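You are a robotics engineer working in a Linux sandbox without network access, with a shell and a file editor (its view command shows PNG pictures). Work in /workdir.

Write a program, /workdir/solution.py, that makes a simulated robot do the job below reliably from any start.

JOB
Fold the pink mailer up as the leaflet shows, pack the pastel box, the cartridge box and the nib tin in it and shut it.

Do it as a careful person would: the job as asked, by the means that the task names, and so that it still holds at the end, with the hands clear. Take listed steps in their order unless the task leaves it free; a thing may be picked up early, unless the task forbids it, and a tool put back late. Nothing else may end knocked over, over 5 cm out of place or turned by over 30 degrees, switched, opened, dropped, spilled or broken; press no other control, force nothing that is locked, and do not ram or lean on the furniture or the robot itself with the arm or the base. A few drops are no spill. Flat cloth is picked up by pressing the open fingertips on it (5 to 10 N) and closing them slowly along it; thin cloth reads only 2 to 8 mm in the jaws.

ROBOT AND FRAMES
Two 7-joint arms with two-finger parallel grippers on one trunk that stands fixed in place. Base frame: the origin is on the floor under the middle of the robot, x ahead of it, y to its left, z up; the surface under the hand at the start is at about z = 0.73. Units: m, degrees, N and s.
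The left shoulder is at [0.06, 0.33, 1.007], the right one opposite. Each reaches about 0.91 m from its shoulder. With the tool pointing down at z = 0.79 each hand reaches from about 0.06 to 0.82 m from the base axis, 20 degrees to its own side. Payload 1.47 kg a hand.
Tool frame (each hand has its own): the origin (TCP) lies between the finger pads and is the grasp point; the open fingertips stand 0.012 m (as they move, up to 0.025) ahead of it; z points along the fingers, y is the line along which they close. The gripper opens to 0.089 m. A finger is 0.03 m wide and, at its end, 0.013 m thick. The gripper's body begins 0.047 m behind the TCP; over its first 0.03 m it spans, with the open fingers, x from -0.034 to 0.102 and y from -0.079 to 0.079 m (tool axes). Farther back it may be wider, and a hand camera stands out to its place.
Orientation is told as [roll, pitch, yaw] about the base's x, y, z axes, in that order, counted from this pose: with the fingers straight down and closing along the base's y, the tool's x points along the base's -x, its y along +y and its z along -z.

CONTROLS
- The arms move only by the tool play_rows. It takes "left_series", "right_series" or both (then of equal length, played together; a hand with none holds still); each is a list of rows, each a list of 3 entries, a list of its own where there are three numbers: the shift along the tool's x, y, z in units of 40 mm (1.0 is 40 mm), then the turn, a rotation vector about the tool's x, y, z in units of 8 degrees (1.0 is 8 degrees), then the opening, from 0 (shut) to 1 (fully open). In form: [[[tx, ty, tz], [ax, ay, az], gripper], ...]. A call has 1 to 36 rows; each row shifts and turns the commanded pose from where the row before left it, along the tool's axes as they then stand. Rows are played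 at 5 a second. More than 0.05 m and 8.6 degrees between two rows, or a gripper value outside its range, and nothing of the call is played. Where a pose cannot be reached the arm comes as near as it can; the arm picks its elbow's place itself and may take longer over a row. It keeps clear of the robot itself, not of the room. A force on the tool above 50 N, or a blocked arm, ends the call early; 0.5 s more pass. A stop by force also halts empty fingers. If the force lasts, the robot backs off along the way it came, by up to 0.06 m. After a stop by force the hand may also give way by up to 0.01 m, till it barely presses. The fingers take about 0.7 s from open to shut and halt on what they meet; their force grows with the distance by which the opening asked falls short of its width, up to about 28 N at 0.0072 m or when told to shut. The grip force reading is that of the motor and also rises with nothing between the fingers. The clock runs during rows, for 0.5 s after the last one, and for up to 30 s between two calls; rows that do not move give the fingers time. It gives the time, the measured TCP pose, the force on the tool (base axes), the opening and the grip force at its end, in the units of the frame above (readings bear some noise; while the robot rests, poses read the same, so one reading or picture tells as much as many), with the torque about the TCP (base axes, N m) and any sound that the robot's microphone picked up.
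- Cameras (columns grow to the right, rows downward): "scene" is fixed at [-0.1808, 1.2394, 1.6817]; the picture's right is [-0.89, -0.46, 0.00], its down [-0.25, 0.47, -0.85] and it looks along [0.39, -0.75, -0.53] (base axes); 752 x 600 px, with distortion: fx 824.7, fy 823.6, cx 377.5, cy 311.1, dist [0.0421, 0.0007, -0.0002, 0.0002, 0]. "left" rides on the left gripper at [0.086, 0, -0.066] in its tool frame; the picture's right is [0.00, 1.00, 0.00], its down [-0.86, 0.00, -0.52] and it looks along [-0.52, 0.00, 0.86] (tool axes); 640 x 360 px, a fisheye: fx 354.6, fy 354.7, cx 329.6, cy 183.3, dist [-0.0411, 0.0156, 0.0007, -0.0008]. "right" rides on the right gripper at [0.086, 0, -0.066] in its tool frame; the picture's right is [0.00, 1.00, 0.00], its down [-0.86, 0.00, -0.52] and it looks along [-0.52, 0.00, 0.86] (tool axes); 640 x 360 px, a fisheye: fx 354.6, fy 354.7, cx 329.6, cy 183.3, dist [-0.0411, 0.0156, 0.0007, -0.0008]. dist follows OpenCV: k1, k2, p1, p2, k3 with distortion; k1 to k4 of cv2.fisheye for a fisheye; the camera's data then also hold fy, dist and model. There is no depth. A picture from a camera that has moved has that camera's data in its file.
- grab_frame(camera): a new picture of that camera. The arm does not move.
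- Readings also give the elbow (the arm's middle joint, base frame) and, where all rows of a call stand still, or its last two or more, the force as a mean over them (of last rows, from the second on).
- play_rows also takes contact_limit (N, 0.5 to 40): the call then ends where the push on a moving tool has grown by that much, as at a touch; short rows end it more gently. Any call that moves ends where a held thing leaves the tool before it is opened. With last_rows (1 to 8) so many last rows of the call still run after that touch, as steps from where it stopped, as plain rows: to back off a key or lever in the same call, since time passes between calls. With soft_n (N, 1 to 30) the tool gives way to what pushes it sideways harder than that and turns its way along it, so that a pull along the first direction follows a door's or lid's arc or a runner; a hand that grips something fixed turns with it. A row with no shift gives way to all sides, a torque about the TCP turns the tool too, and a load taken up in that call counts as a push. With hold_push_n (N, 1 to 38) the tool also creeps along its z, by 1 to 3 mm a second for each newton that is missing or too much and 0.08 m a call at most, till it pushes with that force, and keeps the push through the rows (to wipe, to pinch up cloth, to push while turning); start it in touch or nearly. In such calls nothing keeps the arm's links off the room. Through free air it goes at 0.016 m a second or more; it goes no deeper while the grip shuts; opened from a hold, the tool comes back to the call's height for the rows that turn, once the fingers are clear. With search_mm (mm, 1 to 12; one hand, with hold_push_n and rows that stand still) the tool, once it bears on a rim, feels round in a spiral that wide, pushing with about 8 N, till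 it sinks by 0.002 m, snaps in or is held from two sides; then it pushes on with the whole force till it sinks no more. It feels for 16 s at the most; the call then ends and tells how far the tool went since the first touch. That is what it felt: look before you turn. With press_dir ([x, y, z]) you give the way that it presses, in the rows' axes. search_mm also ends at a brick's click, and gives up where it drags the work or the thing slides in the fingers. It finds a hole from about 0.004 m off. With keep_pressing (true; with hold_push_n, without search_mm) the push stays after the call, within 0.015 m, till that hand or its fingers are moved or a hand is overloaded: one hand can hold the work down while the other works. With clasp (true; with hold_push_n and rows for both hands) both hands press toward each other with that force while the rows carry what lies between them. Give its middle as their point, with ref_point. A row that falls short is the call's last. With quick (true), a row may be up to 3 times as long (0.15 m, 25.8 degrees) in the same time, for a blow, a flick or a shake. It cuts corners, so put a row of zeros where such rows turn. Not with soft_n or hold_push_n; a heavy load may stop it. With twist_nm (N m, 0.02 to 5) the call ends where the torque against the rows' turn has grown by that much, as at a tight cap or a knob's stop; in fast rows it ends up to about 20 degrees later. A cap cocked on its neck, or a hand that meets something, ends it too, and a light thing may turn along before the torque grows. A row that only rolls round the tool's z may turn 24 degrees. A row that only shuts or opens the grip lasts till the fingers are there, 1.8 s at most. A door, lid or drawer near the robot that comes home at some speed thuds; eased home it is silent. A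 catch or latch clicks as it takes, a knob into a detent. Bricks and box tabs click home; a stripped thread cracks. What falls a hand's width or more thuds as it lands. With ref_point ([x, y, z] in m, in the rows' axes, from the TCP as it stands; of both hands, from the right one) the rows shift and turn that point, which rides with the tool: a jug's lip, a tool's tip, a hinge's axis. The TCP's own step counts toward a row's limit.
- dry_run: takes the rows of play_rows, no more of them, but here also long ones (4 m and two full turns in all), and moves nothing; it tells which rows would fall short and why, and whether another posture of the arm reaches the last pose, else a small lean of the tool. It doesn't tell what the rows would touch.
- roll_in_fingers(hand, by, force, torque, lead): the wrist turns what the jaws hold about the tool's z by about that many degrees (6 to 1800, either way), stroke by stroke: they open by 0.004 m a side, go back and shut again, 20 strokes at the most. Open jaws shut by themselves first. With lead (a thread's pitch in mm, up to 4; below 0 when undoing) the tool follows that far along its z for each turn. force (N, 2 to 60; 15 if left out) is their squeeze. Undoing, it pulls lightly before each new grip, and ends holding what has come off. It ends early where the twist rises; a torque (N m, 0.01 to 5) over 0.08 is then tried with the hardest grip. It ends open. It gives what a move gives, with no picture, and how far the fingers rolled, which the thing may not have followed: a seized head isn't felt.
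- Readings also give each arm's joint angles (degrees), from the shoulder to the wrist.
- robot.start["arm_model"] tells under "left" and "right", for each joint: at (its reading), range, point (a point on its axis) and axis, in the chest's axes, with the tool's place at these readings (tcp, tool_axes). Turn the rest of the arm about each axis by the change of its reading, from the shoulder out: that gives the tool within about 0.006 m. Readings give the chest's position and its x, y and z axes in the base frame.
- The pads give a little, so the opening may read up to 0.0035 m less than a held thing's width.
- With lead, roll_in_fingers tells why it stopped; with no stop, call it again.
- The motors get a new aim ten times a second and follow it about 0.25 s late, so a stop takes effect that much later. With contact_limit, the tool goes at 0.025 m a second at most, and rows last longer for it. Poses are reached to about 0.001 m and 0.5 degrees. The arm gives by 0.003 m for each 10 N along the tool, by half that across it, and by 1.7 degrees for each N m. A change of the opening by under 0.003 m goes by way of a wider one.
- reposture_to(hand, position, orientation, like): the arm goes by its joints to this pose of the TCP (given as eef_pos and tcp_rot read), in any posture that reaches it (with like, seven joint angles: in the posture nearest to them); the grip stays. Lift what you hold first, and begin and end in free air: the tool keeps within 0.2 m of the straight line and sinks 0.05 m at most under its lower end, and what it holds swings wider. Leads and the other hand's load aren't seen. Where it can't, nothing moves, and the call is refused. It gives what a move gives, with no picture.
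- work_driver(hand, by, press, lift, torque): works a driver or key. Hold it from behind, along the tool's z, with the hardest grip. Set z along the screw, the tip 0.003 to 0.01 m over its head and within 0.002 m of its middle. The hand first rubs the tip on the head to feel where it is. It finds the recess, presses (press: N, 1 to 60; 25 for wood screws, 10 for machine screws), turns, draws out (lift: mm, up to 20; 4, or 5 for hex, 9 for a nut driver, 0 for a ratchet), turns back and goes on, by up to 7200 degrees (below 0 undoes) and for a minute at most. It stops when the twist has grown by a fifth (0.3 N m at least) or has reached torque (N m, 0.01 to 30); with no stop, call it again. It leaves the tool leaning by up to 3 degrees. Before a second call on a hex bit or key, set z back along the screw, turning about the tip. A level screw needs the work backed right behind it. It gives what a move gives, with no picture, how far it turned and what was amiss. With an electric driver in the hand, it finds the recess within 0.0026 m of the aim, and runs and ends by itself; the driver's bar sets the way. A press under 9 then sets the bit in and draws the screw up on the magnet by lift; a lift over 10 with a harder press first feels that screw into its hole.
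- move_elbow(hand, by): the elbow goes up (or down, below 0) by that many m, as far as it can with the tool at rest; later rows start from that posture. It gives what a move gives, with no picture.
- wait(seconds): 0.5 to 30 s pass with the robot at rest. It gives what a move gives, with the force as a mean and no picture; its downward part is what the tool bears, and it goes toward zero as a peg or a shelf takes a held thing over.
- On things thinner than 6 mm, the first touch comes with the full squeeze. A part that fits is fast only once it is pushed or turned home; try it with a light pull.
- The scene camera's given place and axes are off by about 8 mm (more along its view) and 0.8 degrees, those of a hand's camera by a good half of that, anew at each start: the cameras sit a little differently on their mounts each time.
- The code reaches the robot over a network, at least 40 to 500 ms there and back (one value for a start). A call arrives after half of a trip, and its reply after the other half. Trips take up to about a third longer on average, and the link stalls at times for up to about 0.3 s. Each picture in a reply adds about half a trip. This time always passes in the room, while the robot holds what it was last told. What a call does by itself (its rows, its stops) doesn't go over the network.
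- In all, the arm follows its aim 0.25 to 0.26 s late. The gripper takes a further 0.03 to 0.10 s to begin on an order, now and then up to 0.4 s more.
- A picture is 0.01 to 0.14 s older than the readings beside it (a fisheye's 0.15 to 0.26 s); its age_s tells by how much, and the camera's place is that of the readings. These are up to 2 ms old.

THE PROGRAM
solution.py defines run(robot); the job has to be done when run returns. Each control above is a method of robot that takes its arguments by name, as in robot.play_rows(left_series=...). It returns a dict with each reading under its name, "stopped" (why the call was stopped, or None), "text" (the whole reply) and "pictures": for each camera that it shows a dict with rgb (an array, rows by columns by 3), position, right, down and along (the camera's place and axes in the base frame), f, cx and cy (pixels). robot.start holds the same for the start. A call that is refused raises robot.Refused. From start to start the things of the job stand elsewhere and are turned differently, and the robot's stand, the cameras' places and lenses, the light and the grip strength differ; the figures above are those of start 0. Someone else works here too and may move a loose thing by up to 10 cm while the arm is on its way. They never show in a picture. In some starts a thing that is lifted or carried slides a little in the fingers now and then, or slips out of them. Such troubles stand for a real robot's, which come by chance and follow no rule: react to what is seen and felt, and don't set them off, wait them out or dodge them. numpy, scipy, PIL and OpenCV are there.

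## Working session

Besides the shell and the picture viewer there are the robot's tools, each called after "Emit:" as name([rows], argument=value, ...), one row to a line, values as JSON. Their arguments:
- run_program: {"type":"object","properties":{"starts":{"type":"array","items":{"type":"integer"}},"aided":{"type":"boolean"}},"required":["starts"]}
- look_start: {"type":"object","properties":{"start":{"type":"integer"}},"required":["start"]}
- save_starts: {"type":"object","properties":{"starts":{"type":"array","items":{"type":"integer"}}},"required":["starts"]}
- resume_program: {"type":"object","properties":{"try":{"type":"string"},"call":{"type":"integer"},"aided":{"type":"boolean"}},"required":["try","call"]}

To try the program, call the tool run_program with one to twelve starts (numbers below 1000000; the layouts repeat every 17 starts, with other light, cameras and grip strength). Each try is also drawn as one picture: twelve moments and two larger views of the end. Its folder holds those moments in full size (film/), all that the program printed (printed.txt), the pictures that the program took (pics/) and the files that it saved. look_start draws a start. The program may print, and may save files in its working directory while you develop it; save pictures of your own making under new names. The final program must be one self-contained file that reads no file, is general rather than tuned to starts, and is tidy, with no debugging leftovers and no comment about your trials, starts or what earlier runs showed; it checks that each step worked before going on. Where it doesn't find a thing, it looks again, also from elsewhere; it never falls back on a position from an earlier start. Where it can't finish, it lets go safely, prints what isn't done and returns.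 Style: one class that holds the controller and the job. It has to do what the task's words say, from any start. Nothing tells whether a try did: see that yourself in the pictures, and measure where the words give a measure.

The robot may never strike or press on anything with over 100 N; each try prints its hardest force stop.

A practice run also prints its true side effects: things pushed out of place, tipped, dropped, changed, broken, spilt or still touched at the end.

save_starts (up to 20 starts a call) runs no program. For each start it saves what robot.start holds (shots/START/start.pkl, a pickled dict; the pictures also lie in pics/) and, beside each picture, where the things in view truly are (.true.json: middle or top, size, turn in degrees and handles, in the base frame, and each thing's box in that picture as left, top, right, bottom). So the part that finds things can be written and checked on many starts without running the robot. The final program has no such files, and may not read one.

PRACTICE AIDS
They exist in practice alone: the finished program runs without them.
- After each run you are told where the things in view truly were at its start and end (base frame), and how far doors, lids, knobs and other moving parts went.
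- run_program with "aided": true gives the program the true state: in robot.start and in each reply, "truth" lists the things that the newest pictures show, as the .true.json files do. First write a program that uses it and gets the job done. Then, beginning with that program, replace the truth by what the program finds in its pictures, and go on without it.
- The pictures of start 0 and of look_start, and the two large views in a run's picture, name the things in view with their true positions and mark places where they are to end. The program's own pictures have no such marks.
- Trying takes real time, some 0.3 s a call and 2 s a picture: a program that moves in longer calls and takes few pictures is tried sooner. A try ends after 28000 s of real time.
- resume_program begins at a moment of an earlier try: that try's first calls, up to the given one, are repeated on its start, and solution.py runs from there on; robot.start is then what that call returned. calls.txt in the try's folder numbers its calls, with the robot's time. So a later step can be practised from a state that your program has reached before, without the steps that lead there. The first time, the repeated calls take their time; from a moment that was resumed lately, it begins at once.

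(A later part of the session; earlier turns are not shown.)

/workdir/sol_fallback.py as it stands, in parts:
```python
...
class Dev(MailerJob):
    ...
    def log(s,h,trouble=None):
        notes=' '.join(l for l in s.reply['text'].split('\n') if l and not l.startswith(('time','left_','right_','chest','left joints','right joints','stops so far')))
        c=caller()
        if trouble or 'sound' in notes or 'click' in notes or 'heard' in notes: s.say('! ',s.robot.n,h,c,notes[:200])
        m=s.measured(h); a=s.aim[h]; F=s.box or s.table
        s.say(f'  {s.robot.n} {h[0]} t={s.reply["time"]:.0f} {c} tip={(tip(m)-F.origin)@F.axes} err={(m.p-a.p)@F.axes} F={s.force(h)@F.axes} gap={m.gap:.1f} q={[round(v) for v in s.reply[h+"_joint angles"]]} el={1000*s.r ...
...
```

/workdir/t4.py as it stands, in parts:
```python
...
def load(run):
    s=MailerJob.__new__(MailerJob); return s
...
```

```bash
cd /workdir; grep -v "^  " runs/159_start308/log.txt | cut -c1-170 | head -70
```

```text
SEE 13 r calibrate:603<survey:622 [590.2 -81.1 136.5] err None q=0.99/0.3 
THING 13 pastel box survey:624<prepare:1320 [472.4 209.9 109.6] 0.98 None
THING 13 cartridge box survey:624<prepare:1320 [796.8 191.7  98.3] 0.94 None
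THING 13 nib tin survey:624<prepare:1320 [591.3 154.7  90.4] 0.92 None
THING 17 cartridge box pick:730<park:780 [796.6 192.   98.7] 0.97 None
THING 27 cartridge box park:783<clear_site:773 [727.2 209.3  90.9] 0.96 None
THING 29 nib tin pick:730<park:780 [591.6 153.   88.3] 0.95 None
THING 39 nib tin park:783<clear_site:773 [674.5 292.6  89.7] 0.93 None
THING 41 pastel box pick:730<park:780 [476.6 204.4 109.6] 0.96 None
THING 51 pastel box park:783<clear_site:773 [682.4 381.7  89.6] 0.97 None
PUSH ('right', 78, np.float64(44.0)) [ 558.9 -111.7  162.4]
SEE 58 r track_blank:924<place_blank:917 [ 564.9 -100.8  159.4] err None q=0.99/0.2 
!  59 right fly:402<push_blank:994 right hand out of reach, approached as far as the arm can: row 8 (row 8: joint 7 at its end (1 is at the shoulder); short by 0.011 m an
!  60 right push_blank:995<place_blank:916 right hand out of reach, approached as far as the arm can: row 10 (row 10: joint 7 at its end (1 is at the shoulder); short by 
PUSH ('right', 69, np.float64(128.0)) [ 564.9 -100.8  159.4]
!  62 right fly:402<make_way:413 right hand out of reach, approached as far as the arm can: row 2 (row 2: joint 7 at its end (1 is at the shoulder); short by 0.026 m and 
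SEE 65 r track_blank:924<place_blank:917 [ 565.  -100.9  159.4] err None q=0.99/0.2 
!  66 right fly:402<push_blank:994 right hand out of reach, approached as far as the arm can: row 8 (row 8: joint 7 at its end (1 is at the shoulder); short by 0.011 m an
!  67 right push_blank:995<place_blank:916 right hand out of reach, approached as far as the arm can: row 9 (row 9: joint 7 at its end (1 is at the shoulder); short by 0.
PUSH ('right', 69, np.float64(128.0)) [ 565.  -100.9  159.4]
!  69 right fly:402<make_way:413 right hand out of reach, approached as far as the arm can: row 2 (row 2: joint 7 at its end (1 is at the shoulder); short by 0.012 m and 
SEE 72 r track_blank:924<place_blank:917 [ 565.2 -100.8  159.4] err None q=0.99/0.2 
!  73 right fly:402<push_blank:994 right hand out of reach, approached as far as the arm can: row 8 (row 8: joint 7 at its end (1 is at the shoulder); short by 0.011 m an
!  74 right push_blank:995<place_blank:916 right hand out of reach, approached as far as the arm can: row 10 (row 10: joint 7 at its end (1 is at the shoulder); short by 
PUSH ('right', 69, np.float64(128.0)) [ 565.2 -100.8  159.4]
!  76 right fly:402<make_way:413 right hand out of reach, approached as far as the arm can: row 2 (row 2: joint 7 at its end (1 is at the shoulder); short by 0.045 m and 
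SEE 79 r track_blank:924<place_blank:917 [ 564.9 -100.8  159.4] err None q=0.99/0.2 
!  80 right fly:402<push_blank:994 right hand out of reach, approached as far as the arm can: row 8 (row 8: joint 7 at its end (1 is at the shoulder); short by 0.011 m an
!  81 right push_blank:995<place_blank:916 right hand out of reach, approached as far as the arm can: row 11 (row 11: joint 7 at its end (1 is at the shoulder); short by 
PUSH ('right', 69, np.float64(128.0)) [ 564.9 -100.8  159.4]
!  83 right fly:402<make_way:413 right hand out of reach, approached as far as the arm can: row 2 (row 2: joint 7 at its end (1 is at the shoulder); short by 0.02 m and 0
SEE 86 r track_blank:924<place_blank:917 [ 564.6 -100.9  159.4] err None q=0.99/0.2 
!  87 right fly:402<push_blank:994 right hand out of reach, approached as far as the arm can: row 8 (row 8: joint 7 at its end (1 is at the shoulder); short by 0.011 m an
!  88 right push_blank:995<place_blank:916 right hand out of reach, approached as far as the arm can: row 12 (row 12: joint 7 at its end (1 is at the shoulder); short by 
PUSH ('right', 69, np.float64(128.0)) [ 564.6 -100.9  159.4]
!  90 right fly:402<make_way:413 right hand out of reach, approached as far as the arm can: row 2 (row 2: joint 7 at its end (1 is at the shoulder); short by 0.023 m and 
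SEE 93 r track_blank:924<place_blank:917 [ 564.7 -101.   159.4] err None q=0.99/0.2 
!  94 right fly:402<push_blank:994 right hand out of reach, approached as far as the arm can: row 8 (row 8: joint 7 at its end (1 is at the shoulder); short by 0.011 m an
!  95 right push_blank:995<place_blank:916 right hand out of reach, approached as far as the arm can: row 11 (row 11: joint 7 at its end (1 is at the shoulder); short by 
PUSH ('right', 69, np.float64(128.0)) [ 564.7 -101.   159.4]
!  97 right fly:402<make_way:413 right hand out of reach, approached as far as the arm can: row 2 (row 2: joint 7 at its end (1 is at the shoulder); short by 0.023 m and 
SEE 100 r track_blank:924<place_blank:917 [ 564.7 -101.1  159.4] err None q=0.98/0.2 
!  101 right fly:402<push_blank:994 right hand out of reach, approached as far as the arm can: row 8 (row 8: joint 7 at its end (1 is at the shoulder); short by 0.01 m an
!  102 right push_blank:995<place_blank:916 right hand out of reach, approached as far as the arm can: row 8 (row 8: joint 7 at its end (1 is at the shoulder); short by 0
PUSH ('right', 69, np.float64(128.0)) [ 564.7 -101.1  159.4]
!  104 right fly:402<make_way:413 right hand out of reach, approached as far as the arm can: row 2 (row 2: joint 7 at its end (1 is at the shoulder); short by 0.018 m and
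SEE 107 r track_blank:924<place_blank:917 [ 564.7 -101.   159.4] err None q=0.99/0.2 
!  108 right fly:402<push_blank:994 right hand out of reach, approached as far as the arm can: row 8 (row 8: joint 7 at its end (1 is at the shoulder); short by 0.011 m a
!  109 right push_blank:995<place_blank:916 right hand out of reach, approached as far as the arm can: row 10 (row 10: joint 7 at its end (1 is at the shoulder); short by
PUSH ('right', 69, np.float64(128.0)) [ 564.7 -101.   159.4]
!  111 right fly:402<make_way:413 right hand out of reach, approached as far as the arm can: row 2 (row 2: joint 7 at its end (1 is at the shoulder); short by 0.023 m and
SEE 114 r track_blank:924<place_blank:917 [ 564.8 -101.   159.4] err None q=0.99/0.2 
!  115 right fly:402<push_blank:994 right hand out of reach, approached as far as the arm can: row 8 (row 8: joint 7 at its end (1 is at the shoulder); short by 0.012 m a
!  116 right push_blank:995<place_blank:916 right hand out of reach, approached as far as the arm can: row 10 (row 10: joint 7 at its end (1 is at the shoulder); short by
PUSH ('right', 69, np.float64(128.0)) [ 564.8 -101.   159.4]
!  118 right fly:402<make_way:413 right hand out of reach, approached as far as the arm can: row 2 (row 2: joint 7 at its end (1 is at the shoulder); short by 0.023 m and
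SEE 121 r track_blank:924<place_blank:917 [ 565.  -100.7  159.4] err None q=0.98/0.2 
!  122 right fly:402<push_blank:994 right hand out of reach, approached as far as the arm can: row 8 (row 8: joint 7 at its end (1 is at the shoulder); short by 0.011 m a
!  123 right push_blank:995<place_blank:916 right hand out of reach, approached as far as the arm can: row 9 (row 9: joint 7 at its end (1 is at the shoulder); short by 0
PUSH ('right', 69, np.float64(128.0)) [ 565.  -100.7  159.4]
!  125 right fly:402<make_way:413 right hand out of reach, approached as far as the arm can: row 2 (row 2: joint 7 at its end (1 is at the shoulder); short by 0.029 m and
SEE 128 r track_blank:924<place_blank:917 [ 564.8 -100.6  159.4] err None q=0.99/0.2 
!  129 right fly:402<push_blank:994 right hand out of reach, approached as far as the arm can: row 8 (row 8: joint 7 at its end (1 is at the shoulder); short by 0.011 m a
!  130 right push_blank:995<place_blank:916 right hand out of reach, approached as far as the arm can: row 10 (row 10: joint 7 at its end (1 is at the shoulder); short by
PUSH ('right', 69, np.float64(128.0)) [ 564.8 -100.6  159.4]
!  132 right fly:402<make_way:413 right hand out of reach, approached as far as the arm can: row 2 (row 2: joint 7 at its end (1 is at the shoulder); short by 0.022 m and
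SEE 135 r track_blank:924<place_blank:917 [ 564.8 -100.7  159.3] err None q=0.98/0.2 
!  136 right fly:402<push_blank:994 right hand out of reach, approached as far as the arm can: row 8 (row 8: joint 7 at its end (1 is at the shoulder); short by 0.011 m a
!  137 right push_blank:995<place_blank:916 right hand out of reach, approached as far as the arm can: row 12 (row 12: joint 7 at its end (1 is at the shoulder); short by
PUSH ('right', 69, np.float64(128.0)) [ 564.8 -100.7  159.3]
```

```bash
cd /workdir && tail -32 runs/159_start310/log.txt | cut -c1-260
```

```text
  193 l t=459 meet_edge:1024<raise_side:1123 tip=[-216.6   -4.9   -0.3] err=[-0.4  0.3  1.1] F=[-3.4  1.1  6.8] gap=0.4 q=[-9, 46, 43, 101, 139, -49, -35] el=1180 oF=[-3.9  1.9 20.8]
  194 l t=461 meet_edge:1024<raise_side:1123 tip=[-214.3   -4.8   -0.1] err=[-1.2  0.5  0.6] F=[-4.6 -0.5  7.9] gap=0.4 q=[-9, 47, 43, 100, 139, -49, -35] el=1180 oF=[-3.8  2.  20.4]
  195 l t=462 meet_edge:1024<raise_side:1123 tip=[-211.6   -4.7    0. ] err=[-1.   0.5 -0.2] F=[-2.8  0.5  5.4] gap=0.4 q=[-8, 47, 43, 100, 139, -49, -34] el=1178 oF=[-3.5  1.2 21.1]
  196 l t=463 meet_edge:1024<raise_side:1123 tip=[-208.1   -4.4   -0.4] err=[-0.9  0.8 -1.1] F=[-2.8  0.8  4.8] gap=0.4 q=[-8, 47, 43, 100, 139, -50, -34] el=1179 oF=[-3.6  1.2 21. ]
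  197 l t=465 meet_edge:1024<raise_side:1123 tip=[-203.7   -5.7   -0.1] err=[-0.  -0.5 -1.2] F=[-1.5 -0.2  2.8] gap=0.4 q=[-7, 47, 43, 100, 139, -50, -34] el=1177 oF=[-3.7  1.6 21.4]
  198 l t=470 raise_side:1124<fold_side:1378 tip=[-163.9   -2.     3.1] err=[-2.4  2.8 -0.3] F=[-8.7  0.3  4.5] gap=0.4 q=[-2, 49, 42, 94, 140, -51, -32] el=1167 oF=[-1.1 -0.2 21.5]
  199 l t=473 raise_side:1130<fold_side:1378 tip=[-117.9    0.    48.3] err=[-8.7  4.6  3.4] F=[-19.8   2.4   9.8] gap=0.4 q=[2, 49, 45, 87, 142, -58, -30] el=1168 oF=[ 6.  -3.2 35.5]
  200 l t=476 raise_side:1132<fold_side:1378 tip=[-226.5  -14.2  111.6] err=[3.5 0.7 1.7] F=[ 0.1  0.5 -0.1] gap=0.4 q=[-17, 35, 50, 100, 149, -60, -43] el=1227 oF=[ 1.2  1.8 20.9]
  201 l t=478 fly:402<fold_side:1378 tip=[-137.2  -69.9  196.8] err=[ 2.8  0.2 -0.5] F=[ 0.1 -0.4  0.3] gap=89.0 q=[-1, 27, 46, 95, 160, -67, -2] el=1252 oF=[ 0.9  2.4 21.2]
SEE 202 l fold_side:1378 [456.2 -14.6 -82.1] err None q=0.46/0.4 fw=94/ bw=74/ l=5/ rfe=92/ rbe=87/ lfe=94/ lbe=85/ low=2/ lwt=25/ liw=77/
  203 l t=481 fly:402<fold_side:1378 tip=[-156.5  -65.8  258.2] err=[3.4 4.2 0.9] F=[-0.2 -0.3  0.4] gap=89.0 q=[-5, 23, 48, 90, 162, -75, -7] el=1263 oF=[ 1.5  1.7 21.6]
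SEE 204 l fold_side:1378 [448.4  33.  -82.2] err None q=0.59/0.8 fw=87/ bw=100/ l=-12/ rfe=90/ rbe=85/ lfe=94/ lbe=86/ low=-29/ lwt=23/ liw=79/
  205 l t=484 fly:402<fold_side:1378 tip=[-172.7  -69.1  305.7] err=[ 3.9  1.  -1.6] F=[-0.1 -0.2 -0.1] gap=89.0 q=[-44, 4, 74, 102, 176, -77, -17] el=1299 oF=[ 1.3  1.8 21.3]
SEE 206 l fold_side:1378 [454.9  13.6 -79.7] err None q=0.68/1.0 fw=82/ bw=71/ l=29/ rfe=93/ rbe=85/ lfe=93/ lbe=87/ low=-11/ lwt=2/ liw=60/
!  Traceback (most recent call last):
  File "solution.py", line 1603, in go
    _,f,*a=S[s.stage]; f(*a); s.stage+=1; s.mark('after %s %s'%(f.__name__,a))
                       ~^^^^
  File "solution.py", line 1378, in fold_side
    self.attempt(hand, self.raise_side, hand + ' outer wall', 22)
    ~~~~~~~~~~~~^^^^^^^^^^^^^^^^^^^^^^^^^^^^^^^^^^^^^^^^^^^^^^^^^
  File "solution.py", line 1304, in attempt
    self.locate(hand, [crease], y)
    ~~~~~~~~~~~^^^^^^^^^^^^^^^^^^^
  File "solution.py", line 1577, in locate
    try: super().locate(h,*a,**kw)
         ~~~~~~~~~~~~~~^^^^^^^^^^^
  File "solution.py", line 669, in locate
    raise RuntimeError('the mailer was lost from sight')
RuntimeError: the mailer was lost from sight

  208 r t=487 withdraw:1465 tip=[103.8 -16.6  98.6] err=[-0.2  0.9 -2.8] F=[-0.6 -0.1  1. ] gap=14.2 q=[-13, 3, 41, 139, 20, 28, 98] el=1296 oF=[-0.5 -0.3  0.1]
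```

View /workdir/runs/159_start308/film.png

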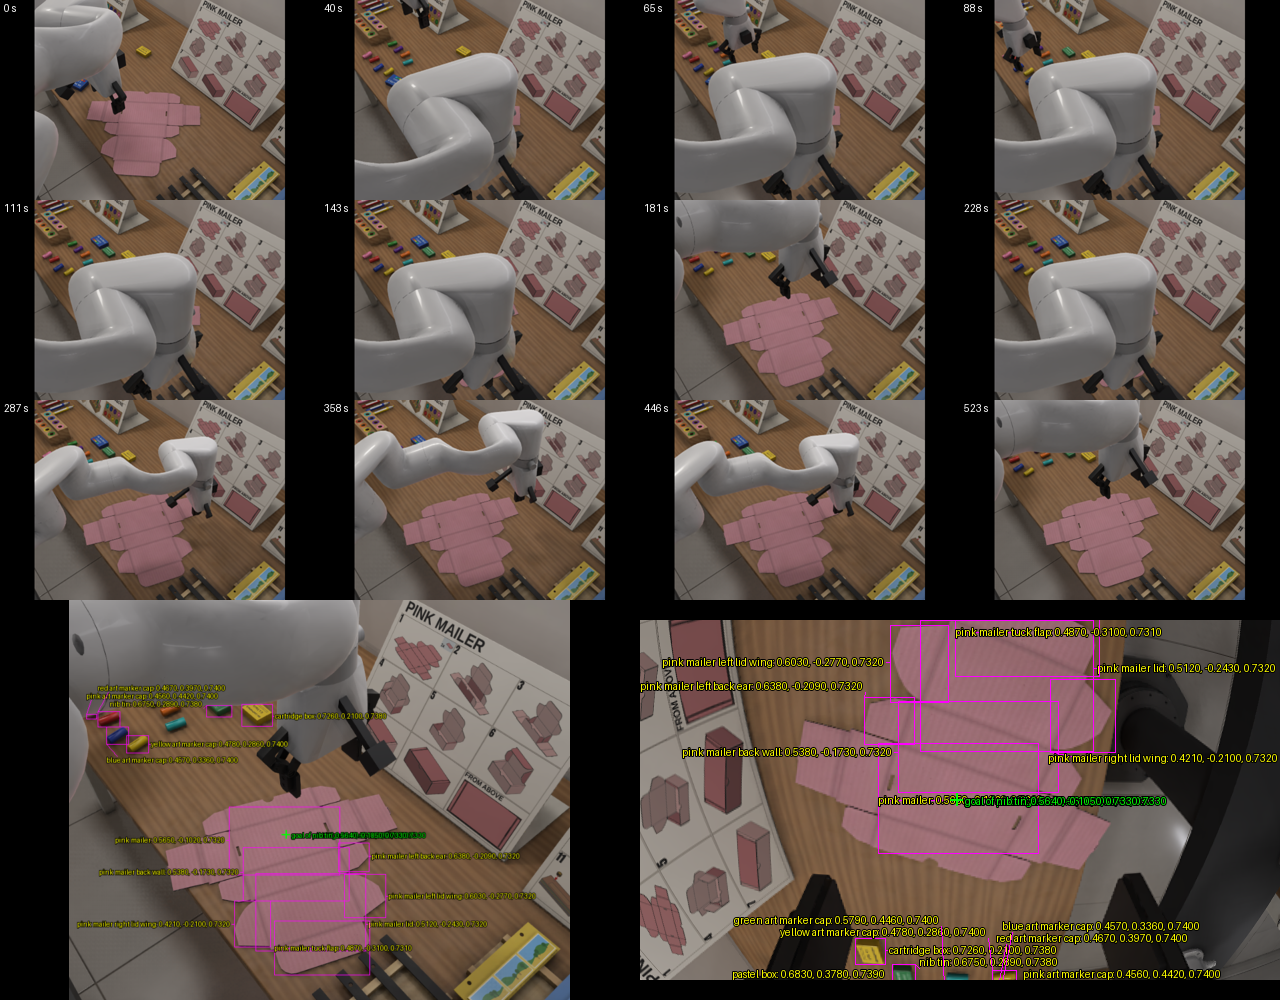

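```bash
cd /workdir && grep -n "" runs/159_start308/log.txt | sed -n '60,86p' | cut -c1-230; python3 - <<'EOF'
import pickle,glob
f=sorted(glob.glob('shots/*/start.pkl'))[0]
s=pickle.load(open(f,'rb'))
for h in ('left','right'):
    m=s['arm_model'][h]
    print(h,[j['range'] for j in (m['joints'] if 'joints' in m else [])] or m)
EOF
```

```text
60:!  60 right push_blank:995<place_blank:916 right hand out of reach, approached as far as the arm can: row 10 (row 10: joint 7 at its end (1 is at the shoulder); short by 0.008 m and 1.0 degrees)
61:  60 r t=138 push_blank:995<place_blank:916 tip=[-180.9   66.1   38.2] err=[0. 0. 0.] F=[ 0.7  0.6 -1. ] gap=0.0 q=[52, 86, -89, 75, 87, 88, 175] el=1028 oF=[0.3 0.3 0. ]
62:  61 r t=139 push_blank:1003<place_blank:916 tip=[-180.8   72.3   62.8] err=[ 0.5  0.3 -0.4] F=[ 0.5 -0.1  0.4] gap=0.0 q=[52, 83, -90, 76, 85, 89, 175] el=1042 oF=[-0.4  0.2 -0.9]
63:PUSH ('right', 69, np.float64(128.0)) [ 564.9 -100.8  159.4]
64:!  62 right fly:402<make_way:413 right hand out of reach, approached as far as the arm can: row 2 (row 2: joint 7 at its end (1 is at the shoulder); short by 0.026 m and 0.0 degrees)
65:  62 r t=140 fly:402<make_way:413 tip=[-175.5   72.2  124.8] err=[0. 0. 0.] F=[ 0.3 -0.5 -0.7] gap=0.0 q=[50, 87, -104, 73, 92, 103, 175] el=1036 oF=[-0.2  0.7  0.2]
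66:  63 r t=143 make_way:415<limber:419 tip=[ 38.6 365.9 268.1] err=[ 0.4 -0.2  0.3] F=[-0.3  0.1 -0.7] gap=0.0 q=[-17, -24, 0, 132, 0, 72, 73] el=1293 oF=[ 0.8 -0.4  0.7]
67:  64 r t=147 fly:402<overlook:650 tip=[-32.2 132.  294. ] err=[-0.5 -1.2  1.8] F=[-0.3 -0.6 -0.1] gap=88.8 q=[-6, 4, 18, 102, -1, 75, 102] el=1296 oF=[ 0.  -0.1  0. ]
68:SEE 65 r track_blank:924<place_blank:917 [ 565.  -100.9  159.4] err None q=0.99/0.2 
69:!  66 right fly:402<push_blank:994 right hand out of reach, approached as far as the arm can: row 8 (row 8: joint 7 at its end (1 is at the shoulder); short by 0.011 m and 5.0 degrees)
70:  66 r t=151 fly:402<push_blank:994 tip=[-178.4   68.8  109.7] err=[0. 0. 0.] F=[ 0.4 -0.1  0. ] gap=0.2 q=[48, 75, -86, 68, 75, 92, 175] el=1077 oF=[ 0.   0.2 -0.1]
71:!  67 right push_blank:995<place_blank:916 right hand out of reach, approached as far as the arm can: row 9 (row 9: joint 7 at its end (1 is at the shoulder); short by 0.004 m and 0.0 degrees)
72:  67 r t=154 push_blank:995<place_blank:916 tip=[-180.2   66.3   40.9] err=[0. 0. 0.] F=[-0.4 -0.5  0.1] gap=0.2 q=[51, 87, -91, 75, 89, 90, 175] el=1026 oF=[-0.3  0.4 -0.6]
73:  68 r t=155 push_blank:1003<place_blank:916 tip=[-179.8   72.4   64.7] err=[ 0.8  0.  -1.2] F=[-0.3 -0.3  0.3] gap=0.2 q=[51, 85, -92, 75, 87, 91, 175] el=1040 oF=[0.1 0.8 0.2]
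74:PUSH ('right', 69, np.float64(128.0)) [ 565.  -100.9  159.4]
75:!  69 right fly:402<make_way:413 right hand out of reach, approached as far as the arm can: row 2 (row 2: joint 7 at its end (1 is at the shoulder); short by 0.012 m and 0.0 degrees)
76:  69 r t=156 fly:402<make_way:413 tip=[-173.7   75.3  139.5] err=[0. 0. 0.] F=[-0.2 -0.2 -0.2] gap=0.2 q=[50, 82, -100, 72, 86, 100, 176] el=1059 oF=[ 0.7  0.6 -0.1]
77:  70 r t=159 make_way:415<limber:419 tip=[ 38.7 366.1 268.1] err=[ 0.4 -0.1  0.3] F=[ 0.4 -0.4 -0.5] gap=0.2 q=[-16, -24, 0, 132, 0, 73, 74] el=1292 oF=[ 0.3 -0.4 -0.2]
78:  71 r t=163 fly:402<overlook:650 tip=[-31.3 132.9 291.7] err=[ 0.4 -0.4 -0.5] F=[-0.3 -0.6  0.2] gap=88.7 q=[-6, 4, 17, 102, -1, 75, 102] el=1295 oF=[-0.1  0.2 -0.1]
79:SEE 72 r track_blank:924<place_blank:917 [ 565.2 -100.8  159.4] err None q=0.99/0.2 
80:!  73 right fly:402<push_blank:994 right hand out of reach, approached as far as the arm can: row 8 (row 8: joint 7 at its end (1 is at the shoulder); short by 0.011 m and 5.0 degrees)
81:  73 r t=168 fly:402<push_blank:994 tip=[-176.2   68.9  109.1] err=[0. 0. 0.] F=[ 0.4 -0.3 -0.5] gap=0.2 q=[48, 75, -86, 69, 74, 92, 175] el=1078 oF=[-0.3 -0.1 -0.4]
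82:!  74 right push_blank:995<place_blank:916 right hand out of reach, approached as far as the arm can: row 10 (row 10: joint 7 at its end (1 is at the shoulder); short by 0.004 m and 0.0 degrees)
83:  74 r t=172 push_blank:995<place_blank:916 tip=[-182.4   66.1   33.3] err=[0. 0. 0.] F=[-1.   0.6  0.4] gap=0.2 q=[52, 88, -91, 75, 90, 89, 175] el=1016 oF=[ 0.2 -0.3 -0.4]
84:  75 r t=173 push_blank:1003<place_blank:916 tip=[-182.6   71.9   57.4] err=[ 0.2 -0.2 -0.9] F=[-0.4 -1.   0.5] gap=0.2 q=[52, 86, -92, 76, 88, 90, 175] el=1034 oF=[ 0.4 -0.1 -0.2]
85:PUSH ('right', 69, np.float64(128.0)) [ 565.2 -100.8  159.4]
86:!  76 right fly:402<make_way:413 right hand out of reach, approached as far as the arm can: row 2 (row 2: joint 7 at its end (1 is at the shoulder); short by 0.045 m and 1.0 degrees)
left {'at': [38.93, -18.18, -15.18, 122.02, -4.84, 75.62, -154.29], 'range': [[-175.0, 175.0], [-116.0, 118.0], [-175.0, 175.0], [-3.0, 181.0], [-175.0, 175.0], [-95.0, 178.0], [-175.0, 175.0]], 'point': [[0.06, 0.33, 0.0], [0.06, 0.33, 0.0], [-0.0111, 0.3874, 0.2784], [0.035, 0.3679, 0.2942], [0.3541, 0.2217, 0.2839], [0.3541, 0.2217, 0.2839], [0.4226, 0.1888, 0.1869]], 'axis': [[0.0, 0.0, -1.0], [0.6284, 0.7779, 0.0], [0.2427, -0.1961, -0.9501], [0.4129, 0.9071, -0.0817], [-0.873, 0.4198, 0.2484], [0.4334, 0.9012, 0.0], [0.0, 0.0, 1.0]], 'slides': [False, False, False, False, False, False, False], 'tcp': [0.4226, 0.1888, 0.0371], 'tool_axes': [[-1.0, -0.0005, 0.0], [-0.0005, 1.0, 0.0], [0.0, 0.0, -1.0]]}
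right {'at': [-55.76, 38.84, 91.74, 106.83, -39.85, 78.05, -133.76], 'range': [[-175.0, 175.0], [-116.0, 118.0], [-175.0, 175.0], [-3.0, 181.0], [-175.0, 175.0], [-95.0, 178.0], [-175.0, 175.0]], 'point': [[0.06, -0.33, 0.0], [0.06, -0.33, 0.0], [0.1634, -0.4819, 0.2282], [0.2061, -0.4513, 0.2292], [0.482, -0.2346, 0.2165], [0.482, -0.2346, 0.2165], [0.5345, -0.1797, 0.1194]], 'axis': [[0.0, 0.0, 1.0], [0.8267, 0.5626, 0.0], [0.3528, -0.5184, 0.7789], [-0.4632, 0.6266, 0.6268], [0.6761, 0.7071, -0.2072], [-0.7228, 0.6911, 0.0], [-0.0001, -0.0001, -1.0]], 'slides': [False, False, False, False, False, False, False], 'tcp': [0.5345, -0.1797, -0.0304], 'tool_axes': [[-1.0, -0.0008, 0.0001], [-0.0008, 1.0, -0.0001], [-0.0001, -0.0001, -1.0]]}
```

```bash
cd /workdir && grep -v "^  " runs/159_start310/log.txt | cut -c1-200 | tail -42 | head -22; tail -60 runs/159_start310/log.txt | head -29 | cut -c1-250
```

```text
PUSH ('left', 9, np.float64(28.0)) [459.9 -27.4 -90. ]
SEE 70 r track_blank:924<place_blank:917 [456.  -26.6 -89.8] err None q=0.99/0.2 
SEE 82 r calibrate:603<prepare:1329 [456.7 -26.9 -89.8] err None q=0.99/0.2 
MARK after prepare [] call 83 t 172.4 wall 184
SEE 85 r fold_front:1334 [456.4 -26.7 -89.9] err None q=0.99/0.2 
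SEE 91 r fold_front:1336 [456.  -27.  -89.9] err None q=0.97/0.2 
SEE 101 r fold_front:1337 [459.7 -28.6 -87.8] err None q=0.97/0.2 fw=90/ rfe=-14/ lfe=-14/
!  102 left let_go:1033<fold_front:1338 stopped in row 6 (left hand): the held thing left the tool; the commanded pose is now the measured one
SEE 105 l fold_front:1339 [460.2 -29.3 -87.8] err None q=0.98/0.2 fw=90/ rfe=-14/ lfe=-14/
MARK after fold_front [] call 106 t 242.6 wall 265
SEE 113 r fold_back:1345 [459.8 -28.7 -87.9] err None q=0.98/0.2 fw=92/ rfe=-14/ lfe=-15/
!  121 left let_go:1033<fold_back:1350 stopped in row 6 (left hand): the held thing left the tool; the commanded pose is now the measured one
SEE 133 r fold_back:1357 [460.3 -28.9 -88.4] err None q=0.97/0.2 fw=90/ bw=89/ l=0/ rfe=-14/ rbe=-9/ lfe=-14/ lbe=-20/
SEE 136 l fold_back:1360 [460.8 -29.3 -88.4] err None q=0.96/0.2 fw=91/ bw=88/ l=1/ rfe=-14/ rbe=-6/ lfe=-14/ lbe=-22/
MARK after fold_back [] call 137 t 337.7 wall 385
SEE 143 r fold_ears:1365 [460.3 -29.  -88.2] err None q=0.93/0.2 fw=87/ bw=88/ l=0/ rfe=-1/ rbe=-9/ lfe=-13/ lbe=-18/
SEE 149 r fold_ears:1366 [460.9 -29.  -88.3] err None q=0.92/0.2 fw=87/ bw=80/ l=-0/ rfe=-1/ rbe=85/ lfe=-13/ lbe=-18/
SEE 154 r fold_ears:1367 [464.7 -28.2 -87.1] err None q=0.88/0.3 fw=83/ bw=80/ l=1/ rfe=91/ rbe=83/ lfe=-18/ lbe=-18/
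!  155 left let_go:1033<fold_ears:1369 stopped in row 5 (left hand): the held thing left the tool; the commanded pose is now the measured one
SEE 158 l fold_ears:1370 [462.9 -28.8 -86.7] err None q=0.94/0.2 fw=77/ bw=78/ l=2/ rfe=95/ rbe=81/ lfe=0/ lbe=-22/
MARK after fold_ears ['right'] call 159 t 386.4 wall 443
SEE 165 l fold_ears:1365 [463.4 -28.6 -86.7] err None q=0.92/0.2 fw=76/ bw=78/ l=2/ rfe=95/ rbe=85/ lfe=0/ lbe=-22/
  174 l t=426 fold_front_ear:1112<fold_ears:1367 tip=[-136.8  -40.9   21.1] err=[-1.9 -0.9 -0.8] F=[-0.6  0.4  0.3] gap=37.5 q=[-5, 46, 54, 108, 133, -52, -14] el=1190 oF=[ 2.5 -1.9 22.2]
  175 l t=428 fly:402<fold_ears:1367 tip=[-143.9   37.9  198.6] err=[-3.9 -2.1  1.3] F=[-0.1 -0.1  0.4] gap=89.0 q=[-8, 50, 67, 77, 135, -82, -49] el=1180 oF=[ 1.9 -1.7 22.4]
SEE 176 l fold_ears:1367 [467.3 -29.2 -87.8] err None q=0.94/0.3 fw=83/ bw=79/ l=-0/ rfe=91/ rbe=85/ lfe=93/ lbe=83/
MARK after fold_ears ['left'] call 177 t 429.6 wall 499
!  178 left fly:402<square_back:1139 left hand out of reach, approached as far as the arm can: row 4 (row 4: joint 6 at its end (1 is at the shoulder); short by 0.02 m and 2.0 degrees)
  178 l t=431 fly:402<square_back:1139 tip=[-92.5  66.9 209.9] err=[0. 0. 0.] F=[-1.1 -0.5  1.4] gap=0.0 q=[20, 60, 45, 32, 142, -95, -58] el=1120 oF=[ 2.3 -1.3 22.8]
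!  179 left square_back:1140<fold_side:1374 left hand out of reach, approached as far as the arm can: row 2 (row 2: joint 6 at its end (1 is at the shoulder); short by 0.009 m and 1.0 degrees)
  179 l t=432 square_back:1140<fold_side:1374 tip=[-73.7  76.  201.8] err=[0. 0. 0.] F=[-0.9  1.1  0.1] gap=0.0 q=[23, 64, 45, 25, 141, -94, -57] el=1102 oF=[ 2.9 -1.6 22.2]
!  180 left square_back:1141<fold_side:1374 left hand out of reach, approached as far as the arm can: row 9 (row 9: the arm is stretched; short by 0.013 m and 0.0 degrees)
  180 l t=435 square_back:1141<fold_side:1374 tip=[  0.8  92.6 204.4] err=[0. 0. 0.] F=[-0.6 -0.7  0.2] gap=0.0 q=[26, 64, 50, 25, 136, -84, -43] el=1105 oF=[ 2.1 -0.7 22.6]
!  181 left fly:402<square_back:1142 left hand out of reach, approached as far as the arm can: row 1 (row 1: the arm is stretched; short by 0.013 m and 16.0 degrees)
  181 l t=436 fly:402<square_back:1142 tip=[  0.8  92.4 204.6] err=[0. 0. 0.] F=[-0.1  0.4  0. ] gap=0.0 q=[26, 64, 50, 25, 137, -84, -43] el=1105 oF=[ 1.2 -0.4 21.7]
!  182 left fly:402<fold_side:1377 left hand out of reach, approached as far as the arm can: row 1 (row 1: the arm is stretched; short by 0.006 m and 16.0 degrees)
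  182 l t=436 fly:402<fold_side:1377 tip=[  0.8  92.4 204.7] err=[0. 0. 0.] F=[0.4 0.1 1.1] gap=0.0 q=[26, 64, 50, 25, 137, -84, -43] el=1105 oF=[ 2.   0.  21.8]
SEE 183 l fold_side:1377 [466.  -27.3 -87.2] err None q=0.89/4.7 fw=88/ bw=86/ l=3/ rfe=91/ rbe=85/ lfe=93/ lbe=86/
!  184 left fly:402<fold_side:1377 left hand out of reach, approached as far as the arm can: row 1 (row 1: the arm is stretched; short by 0.003 m and 16.0 degrees)
  184 l t=438 fly:402<fold_side:1377 tip=[ -2.3  90.9 214.9] err=[0. 0. 0.] F=[ 0.   0.  -0.3] gap=88.8 q=[26, 64, 50, 25, 136, -83, -43] el=1105 oF=[ 2.1 -1.2 23.1]
SEE 185 l fold_side:1377 [492.  -27.8 -87.4] err None q=0.92/1.8 fw=90/ bw=100/ l=-26/ rfe=91/ rbe=85/ lfe=93/ lbe=86/
!  186 left fly:402<meet_edge:1015 left hand out of reach, approached as far as the arm can: row 1 (row 1: the arm is stretched; short by 0.004 m and 16.0 degrees)
  186 l t=439 fly:402<meet_edge:1015 tip=[ -1.3  66.5 215. ] err=[0. 0. 0.] F=[ 1.1 -1.  -0.2] gap=88.8 q=[26, 64, 50, 25, 136, -83, -43] el=1105 oF=[ 2.3 -0.5 22.2]
!  187 left meet_edge:1016<raise_side:1123 stopped in row 7 (right hand): the force on the tool passed its limit at 50 N (the readings are from after the stop); the commanded pose is now the measured one
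  187 l t=441 meet_edge:1016<raise_side:1123 tip=[-22.1  59.6 188.3] err=[0. 0. 0.] F=[-0.   1.3  4. ] gap=3.3 q=[13, 52, 49, 55, 142, -71, -36] el=1160 oF=[ 1.2 -0.7  3. ]
  188 r t=444 meet_edge:1016<raise_side:1123 tip=[ 29.1 -30.1   6.2] err=[-3.2  4.9 11.5] F=[-2.  -1.5 22.5] gap=0.0 q=[-1, 22, 31, 137, 1, 12, 112] el=1260 oF=[-0.7  1.8  5.7]
!  189 left meet_edge:1016<raise_side:1123 stopped in row 11 (left hand): the held thing left the tool; the commanded pose is now the measured one
  189 l t=446 meet_edge:1016<raise_side:1123 tip=[-69.6  46.2 143.6] err=[0. 0. 0.] F=[-1.1 -0.1  2.9] gap=0.4 q=[5, 48, 49, 71, 144, -65, -35] el=1178 oF=[0.6 1.1 3.2]
  190 r t=448 meet_edge:1016<raise_side:1123 tip=[ 25.9 -29.6   6.3] err=[-6.2  5.6 11.6] F=[-3.8  2.7 20.6] gap=0.1 q=[-1, 23, 31, 137, 2, 12, 111] el=1261 oF=[-1.6  0.4  2.5]
  191 l t=456 meet_edge:1016<raise_side:1123 tip=[-226.4   -5.    -0.4] err=[2.2 0.2 2. ] F=[1.3 0.2 8.1] gap=0.4 q=[-11, 46, 43, 102, 139, -48, -36] el=1184 oF=[-4.3  1.9 20.5]
  192 l t=458 meet_edge:1017<raise_side:1123 tip=[-220.1   -4.3   -0.1] err=[-2.5  0.9  2.3] F=[-6.4 -0.2 11.5] gap=0.4 q=[-10, 46, 43, 101, 139, -49, -35] el=1179 oF=[-3.8  2.1 20.2]
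  193 l t=459 meet_edge:1024<raise_side:1123 tip=[-216.6   -4.9   -0.3] err=[-0.4  0.3  1.1] F=[-3.4  1.1  6.8] gap=0.4 q=[-9, 46, 43, 101, 139, -49, -35] el=1180 oF=[-3.9  1.9 20.8]
```

```bash
cd /workdir && awk '/MARK after fold_back /,/MARK after fold_ears ..left/' runs/159_start310/log.txt | grep "^  [0-9]* l " | cut -c1-200 | sed 's/ err=[^]]*]//; s/ oF=.*//' | head -24; echo; for d in runs/159_start*; do echo "$d $(grep -c 'out of reach' $d/log.txt) maxq5: $(grep -o 'q=\[[^]]*\]' $d/log.txt | tr -d 'q=[],' | awk '{a=$5<0?-$5:$5; if(a>100)n++} END{print n+0}')"; done
```

```text
  138 l t=340 fly:402<hold:440 tip=[-57.7 -13.  103.1] F=[0.5 0.1 0. ] gap=3.7 q=[13, 6, 23, 135, 15, 28, 114] el=1292
  139 l t=343 hold:441<pin_floor:1028 tip=[-31.4  -5.    6.7] F=[ 0.5 -2.3  8.9] gap=3.7 q=[19, 23, 18, 132, 8, 12, 119] el=1257
  140 l t=344 hold:447<pin_floor:1028 tip=[-31.2  -5.9   6.5] F=[-4.8 -6.8 23.3] gap=0.7 q=[20, 23, 18, 132, 7, 12, 120] el=1256
  141 l t=346 hold:447<pin_floor:1028 tip=[-31.3  -6.8   6.5] F=[-1.9 -4.8 24.5] gap=0.0 q=[20, 23, 18, 132, 8, 12, 120] el=1256
  155 l t=380 let_go:1033<fold_ears:1369 tip=[-30.6  -7.8   8.6] F=[ 0.7  0.5 -0.1] gap=3.5 q=[20, 23, 18, 132, 8, 12, 119] el=1255
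  156 l t=383 let_go:1033<fold_ears:1369 tip=[-58.1 -17.5 102. ] F=[ 1.2  0.5 -0.1] gap=3.5 q=[14, 5, 22, 136, 15, 26, 114] el=1293
  157 l t=385 fly:402<fold_ears:1370 tip=[-140.   -70.3  196.2] F=[-0.4 -0.3  0.1] gap=89.0 q=[17, -13, 16, 135, 4, 57, 158] el=1303
  164 l t=396 fly:402<fold_ears:1365 tip=[-140.3  -71.1  196.9] F=[-0.3  0.2 -0.1] gap=89.0 q=[17, -13, 17, 135, 5, 57, 159] el=1303
  166 l t=400 fly:402<fold_back_ear:1096 tip=[-165.5   91.5   22.5] F=[-0.5  0.3  0.2] gap=0.2 q=[-1, 24, 24, 127, 129, 6, -17] el=1255
  167 l t=404 fold_back_ear:1098<fold_ears:1366 tip=[-70.7  29.4  22. ] F=[-0.5  0.4 -1. ] gap=0.2 q=[27, 22, 8, 125, 161, 5, -34] el=1258
  169 l t=413 fold_back_ear:1100<fold_ears:1366 tip=[-155.4   -0.5   59.3] F=[-0.1  0.1  1. ] gap=0.2 q=[13, 5, 18, 144, 136, 7, -12] el=1295
  170 l t=416 fly:402<fold_ears:1366 tip=[-139.4  -68.5  194.2] F=[ 0.2 -0.2  0.3] gap=88.7 q=[-11, 26, 61, 103, 155, -66, 6] el=1259
  172 l t=419 fly:402<fold_front_ear:1109 tip=[-118.4 -121.5   47.5] F=[-0.7 -0.3  1.5] gap=50.3 q=[-2, 36, 59, 119, 139, -49, -5] el=1230
  173 l t=424 fold_front_ear:1110<fold_ears:1367 tip=[-65.6 -44.1  20.2] F=[-0.8 -2.6 -0.1] gap=11.5 q=[8, 52, 52, 95, 132, -58, -10] el=1164
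  174 l t=426 fold_front_ear:1112<fold_ears:1367 tip=[-136.8  -40.9   21.1] F=[-0.6  0.4  0.3] gap=37.5 q=[-5, 46, 54, 108, 133, -52, -14] el=1190
  175 l t=428 fly:402<fold_ears:1367 tip=[-143.9   37.9  198.6] F=[-0.1 -0.1  0.4] gap=89.0 q=[-8, 50, 67, 77, 135, -82, -49] el=1180

runs/159_start302 1 maxq5: 14
runs/159_start303 0 maxq5: 13
runs/159_start304 0 maxq5: 23
runs/159_start305 0 maxq5: 22
runs/159_start306 0 maxq5: 18
runs/159_start307 0 maxq5: 13
runs/159_start308 69 maxq5: 0
runs/159_start309 0 maxq5: 21
runs/159_start310 7 maxq5: 36
runs/159_start311 0 maxq5: 6
runs/159_start312 1 maxq5: 22
runs/159_start313 0 maxq5: 17
```

```bash
cd /workdir && for d in runs/159_start*; do case $d in *308|*310) continue;; esac; echo == $d; grep "^!" $d/log.txt | grep -v "left the tool" | cut -c1-190 | head -6; done
```

```text
== runs/159_start302
!  233 left latch_side:1187<fold_side:1379 heard: click
!  268 right latch_side:1187<fold_side:1379 heard: click
!  386 left fly:402<shut_lid:1280 left hand out of reach, approached as far as the arm can: row 7 (row 7: the arm is stretched; short by 0.002 m and 3.0 degrees)
== runs/159_start303
!  207 left latch_side:1187<fold_side:1379 heard: click
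!  238 right latch_side:1187<fold_side:1379 heard: click
== runs/159_start304
!  229 left latch_side:1187<fold_side:1379 heard: click
!  261 right latch_side:1187<fold_side:1379 heard: click
== runs/159_start305
!  314 left latch_side:1187<fold_side:1379 heard: click
!  345 right latch_side:1187<fold_side:1379 heard: click
== runs/159_start306
!  216 left latch_side:1187<fold_side:1379 heard: click
== runs/159_start307
!  216 left latch_side:1187<fold_side:1379 heard: click
!  245 right latch_side:1187<fold_side:1379 heard: click
== runs/159_start309
!  239 right hold:447<pin_floor:1028 stopped in row 3 (right hand): the force on the tool passed its limit at 50 N (the readings are from after the stop); the commanded pose is now the measu
!  279 left latch_side:1187<fold_side:1379 heard: click
!  312 right latch_side:1187<fold_side:1379 heard: click
== runs/159_start311
!  283 left latch_side:1187<fold_side:1379 heard: click
!  314 right latch_side:1187<fold_side:1379 heard: click
== runs/159_start312
!  60 right fly:402<push_blank:994 right hand out of reach, approached as far as the arm can: row 8 (row 8: joint 7 at its end (1 is at the shoulder); short by 0.012 m and 5.0 degrees)
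!  214 left latch_side:1187<fold_side:1379 heard: click
!  244 right latch_side:1187<fold_side:1379 heard: click
== runs/159_start313
!  223 left latch_side:1187<fold_side:1379 heard: click
!  253 right latch_side:1187<fold_side:1379 heard: click
```

```bash
cd /workdir && grep -n "latch_side\|SEE.*fold_side" runs/159_start306/log.txt | tail -18 | cut -c1-210; echo; grep "^ *23[5-9] \|^ *24[0-3] " runs/159_start309/log.txt | cut -c1-210; grep -n "later" job.py; python3 - <<'EOF'
import re,glob
for f in sorted(glob.glob('/workdir/runs/159_start*/log.txt')):
    last={}; out=[]
    for l in open(f):
        m=re.match(r'  (\d+) ([lr]) t=\d+ (\S+) .* q=\[([^]]*)\]',l)
        if m:
            q=[int(v) for v in m[4].split(',')]
            if q[5]<-20 and (last.get(m[2]) is None or last[m[2]][5]>=-20): out.append(f"{m[1]}{m[2]}:{re.sub(':[0-9]+','',m[3])}{q[2],q[4],q[5]}")
            last[m[2]]=q
    print(f[-16:-8],' '.join(out)[:700])
EOF
```

```text
211:  216 l t=654 latch_side:1187<fold_side:1379 tip=[-84.7  28.8  20.6] err=[-0.3  0.9 10.8] F=[-0.1 -3.9 20.8] gap=9.9 q=[93, 48, -48, 116, 151, -7, -88] el=1176 oF=[ 1.8 -1.2 21.4]
212:  217 l t=657 latch_side:1190<fold_side:1379 tip=[-191.5  -18.8  200. ] err=[ 0.5  1.2 -0. ] F=[-0.7 -0.4 -0.6] gap=24.7 q=[155, 14, -115, 135, 140, -24, -103] el=1296 oF=[ 2.4 -0.9 22.4]
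213:  218 l t=662 latch_side:1192<fold_side:1379 tip=[-250.3   -0.5  230.6] err=[-0.3 -0.6  0.5] F=[-0.3  0.7  0.7] gap=24.7 q=[15, -7, -1, 122, 0, 65, 105] el=1305 oF=[ 1.  -0.8 21.9]
215:SEE 220 l fold_side:1379 [487.9 -23.2 -89.8] err None q=0.90/0.3 fw=73/ bw=81/ l=11/ rfe=93/ rbe=85/ lfe=99/ lbe=85/ low=88/ lwt=83/ liw=97/
220:SEE 224 r fold_side:1381 [486.6 -23.1 -90.1] err None q=0.94/0.2 fw=84/ bw=86/ l=4/ rfe=94/ rbe=86/ lfe=94/ lbe=86/ low=89/ lwt=86/ liw=97/
227:SEE 231 r fold_side:1377 [487.5 -23.8 -90.2] err None q=0.98/0.3 fw=81/ bw=85/ l=7/ rfe=95/ rbe=86/ lfe=95/ lbe=86/ low=88/ lwt=83/ liw=97/
237:SEE 241 r fold_side:1378 [488.5 -23.5 -90.9] err None q=0.92/0.4 fw=81/ bw=84/ l=7/ rfe=95/ rbe=87/ row=41/ rwt=-1/ riw=46/ lfe=96/ lbe=86/ low=87/ lwt=83/ liw=97/
239:  243 r t=728 roll_side:1176<latch_side:1181 tip=[69.9 12.3 45.8] err=[-1.1  0.3 -0.2] F=[-0.2 -1.3  2.3] gap=40.4 q=[96, 41, -57, 123, 176, -5, -121] el=1213 oF=[-1.9 -4.8 22.5]
240:  244 r t=732 latch_side:1182<fold_side:1379 tip=[85.3 28.  27.8] err=[-0.2 -0.1 -0.8] F=[-1.2 -2.   0.9] gap=9.7 q=[94, 44, -54, 124, 160, -1, -103] el=1197 oF=[-1.7 -3.7 22.9]
241:  245 r t=733 latch_side:1184<fold_side:1379 tip=[85.  29.3 28.4] err=[-0.4  1.2 -0.6] F=[-1.8 -0.2 -0.3] gap=10.5 q=[95, 45, -54, 124, 157, 0, -98] el=1194 oF=[-1.4 -3.6 22.6]
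242:!  246 right latch_side:1187<fold_side:1379 heard: click stopped in row 8 (right hand): the held thing left the tool; the commanded pose is now the measured one
243:  246 r t=737 latch_side:1187<fold_side:1379 tip=[85.2 29.5 20. ] err=[0. 0. 0.] F=[ 1.6 -1.7  2.4] gap=10.0 q=[93, 45, -52, 124, 153, -1, -93] el=1190 oF=[-0.6  1.3  2.3]
244:  247 l t=740 latch_side:1187<fold_side:1379 tip=[-32.1  -4.1   6.7] err=[ 1.7  5.1 13.7] F=[-3.  -1.9 23.6] gap=0.0 q=[20, 26, 15, 128, 12, 14, 112] el=1249 oF=[2.4 0.8 1. ]
245:  248 r t=741 latch_side:1187<fold_side:1379 tip=[84.9 30.  20. ] err=[0.6 2.2 7.3] F=[ 4.7  0.4 17.1] gap=10.0 q=[95, 46, -53, 124, 151, 0, -90] el=1188 oF=[-3.7 -2.  23.1]
246:  249 r t=745 latch_side:1190<fold_side:1379 tip=[193.2 -20.6 198.2] err=[ 1.3 -0.8 -1.9] F=[-0.3 -0.  -0.4] gap=24.3 q=[170, 17, -136, 141, 141, -20, -109] el=1300 oF=[-3.2 -2.  23. ]
247:  250 r t=750 latch_side:1192<fold_side:1379 tip=[250.   -0.1 230.3] err=[ 0.1 -0.1  0.3] F=[ 0.9  0.1 -0.6] gap=24.3 q=[7, -8, 1, 123, 0, 65, 98] el=1306 oF=[-2.2 -2.3 24. ]
249:SEE 252 r fold_side:1379 [490.2 -24.6 -90.4] err None q=0.93/0.3 fw=82/ bw=84/ l=1/ rfe=95/ rbe=81/ row=89/ rwt=83/ riw=97/ lfe=96/ lbe=86/ low=87/ lwt=83/ liw=97/
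252:SEE 255 l fold_side:1381 [488.2 -22.8 -90. ] err None q=0.93/0.3 fw=84/ bw=84/ l=7/ rfe=97/ rbe=85/ row=87/ rwt=88/ riw=97/ lfe=94/ lbe=81/ low=89/ lwt=83/ liw=97/

  236 r t=584 fly:402<hold:440 tip=[ 56.4 -13.1 103.2] err=[-1.  -0.2  0.5] F=[0.6 0.5 0.1] gap=4.6 q=[-20, 2, 42, 138, 21, 32, 93] el=1300 oF=[ 1.3 -0.1 -0.2]
  237 r t=587 hold:441<pin_floor:1028 tip=[31.6 -3.4  6.8] err=[-0.6  2.   5.3] F=[-0.2 -1.3  8.8] gap=4.5 q=[-11, 22, 34, 137, 1, 14, 107] el=1260 oF=[-0.1 -1.2  0.5]
  238 r t=588 hold:447<pin_floor:1028 tip=[31.6 -3.3  6.4] err=[-0.7  2.5 11. ] F=[ 1.7 -4.4 20. ] gap=4.6 q=[-11, 22, 33, 137, 1, 14, 108] el=1261 oF=[0.8 0.4 0.3]
  239 r t=590 hold:447<pin_floor:1028 tip=[32.2 -3.1  7.1] err=[0. 0. 0.] F=[0.9 1.1 1.7] gap=1.1 q=[-10, 22, 32, 137, 1, 14, 108] el=1262 oF=[ 0.2 -1.3  0.3]
  240 r t=592 hold:447<pin_floor:1028 tip=[31.7 -3.6  6.3] err=[-1.   3.2 13.3] F=[ 4.2 -7.9 29.9] gap=1.6 q=[-10, 22, 33, 137, 1, 14, 107] el=1264 oF=[-0.3  0.5 -0.2]
  241 l t=594 fly:402<fold_ears:1365 tip=[-139.4  -70.9  198. ] err=[ 0.6 -0.9  0.8] F=[0.3 0.1 0. ] gap=88.8 q=[11, -3, 26, 125, 2, 58, 162] el=1301 oF=[ 4.1 -7.1 30.3]
  243 l t=597 fly:402<fold_back_ear:1096 tip=[-163.4   92.4   23. ] err=[ 0.5  0.4 -1.1] F=[-0.1  0.6  0.2] gap=0.0 q=[-17, 37, 42, 135, 17, -19, 85] el=1220 oF=[ 4.5 -6.4 30.3]
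390:    def fly(self, hand, goal, height, later=0, rest=0):
396:        spin = wrap(azimuth(b.R[:, 0]) + later - out_b) - later - twist + wrap(out_b - out_a)
start302 155r:crank_back<fold_back(43, -143, -23) 195l:fly<fold_back_ear(59, 56, -22) 228l:fly<roll_side(76, 32, -48)
start303 129r:crank_back<fold_back(32, -125, -29) 168l:fly<fold_back_ear(58, 51, -24) 202l:fly<roll_side(70, 23, -44)
start304 153r:crank_back<fold_back(-13, -86, -53) 192l:fold_back_ear<fold_ears(64, 49, -34) 230l:latch_side<fold_side(-117, 142, -23) 262r:latch_side<fold_side(-133, 144, -21)
start305 227r:crank_back<fold_back(30, -135, -45) 249r:fold_back_ear<fold_ears(75, 55, -40) 272l:fold_back_ear<fold_ears(48, 30, -28) 315l:latch_side<fold_side(-115, 140, -23) 346r:latch_side<fold_side(-136, 144, -22)
start306 132r:crank_back<fold_back(29, -135, -46) 154r:fold_back_ear<fold_ears(74, 54, -39) 180l:fold_back_ear<fold_ears(16, -11, -26) 217l:latch_side<fold_side(-115, 140, -24)
start307 135r:crank_back<fold_back(41, -150, -31) 175l:fly<fold_back_ear(53, 50, -27) 208l:fly<roll_side(46, 15, -46)
start308 
start309 202r:crank_back<fold_back(43, -145, -24) 244l:fold_back_ear<fold_ears(36, 28, -26) 280l:latch_side<fold_side(-80, 134, -30)
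start310 127r:crank_back<fold_back(29, -107, -28) 170l:fly<fold_ears(61, 155, -66)
start311 277l:fly<roll_side(28, 6, -37)
start312 141r:crank_back<fold_back(20, -133, -59) 179l:fold_back_ear<fold_ears(52, 35, -29) 215l:latch_side<fold_side(-112, 140, -25)
start313 139r:crank_back<fold_back(0, -83, -45) 163r:fold_back_ear<fold_ears(77, 57, -44) 187l:fold_back_ear<fold_ears(49, 29, -28) 224l:latch_side<fold_side(-116, 139, -24)
```

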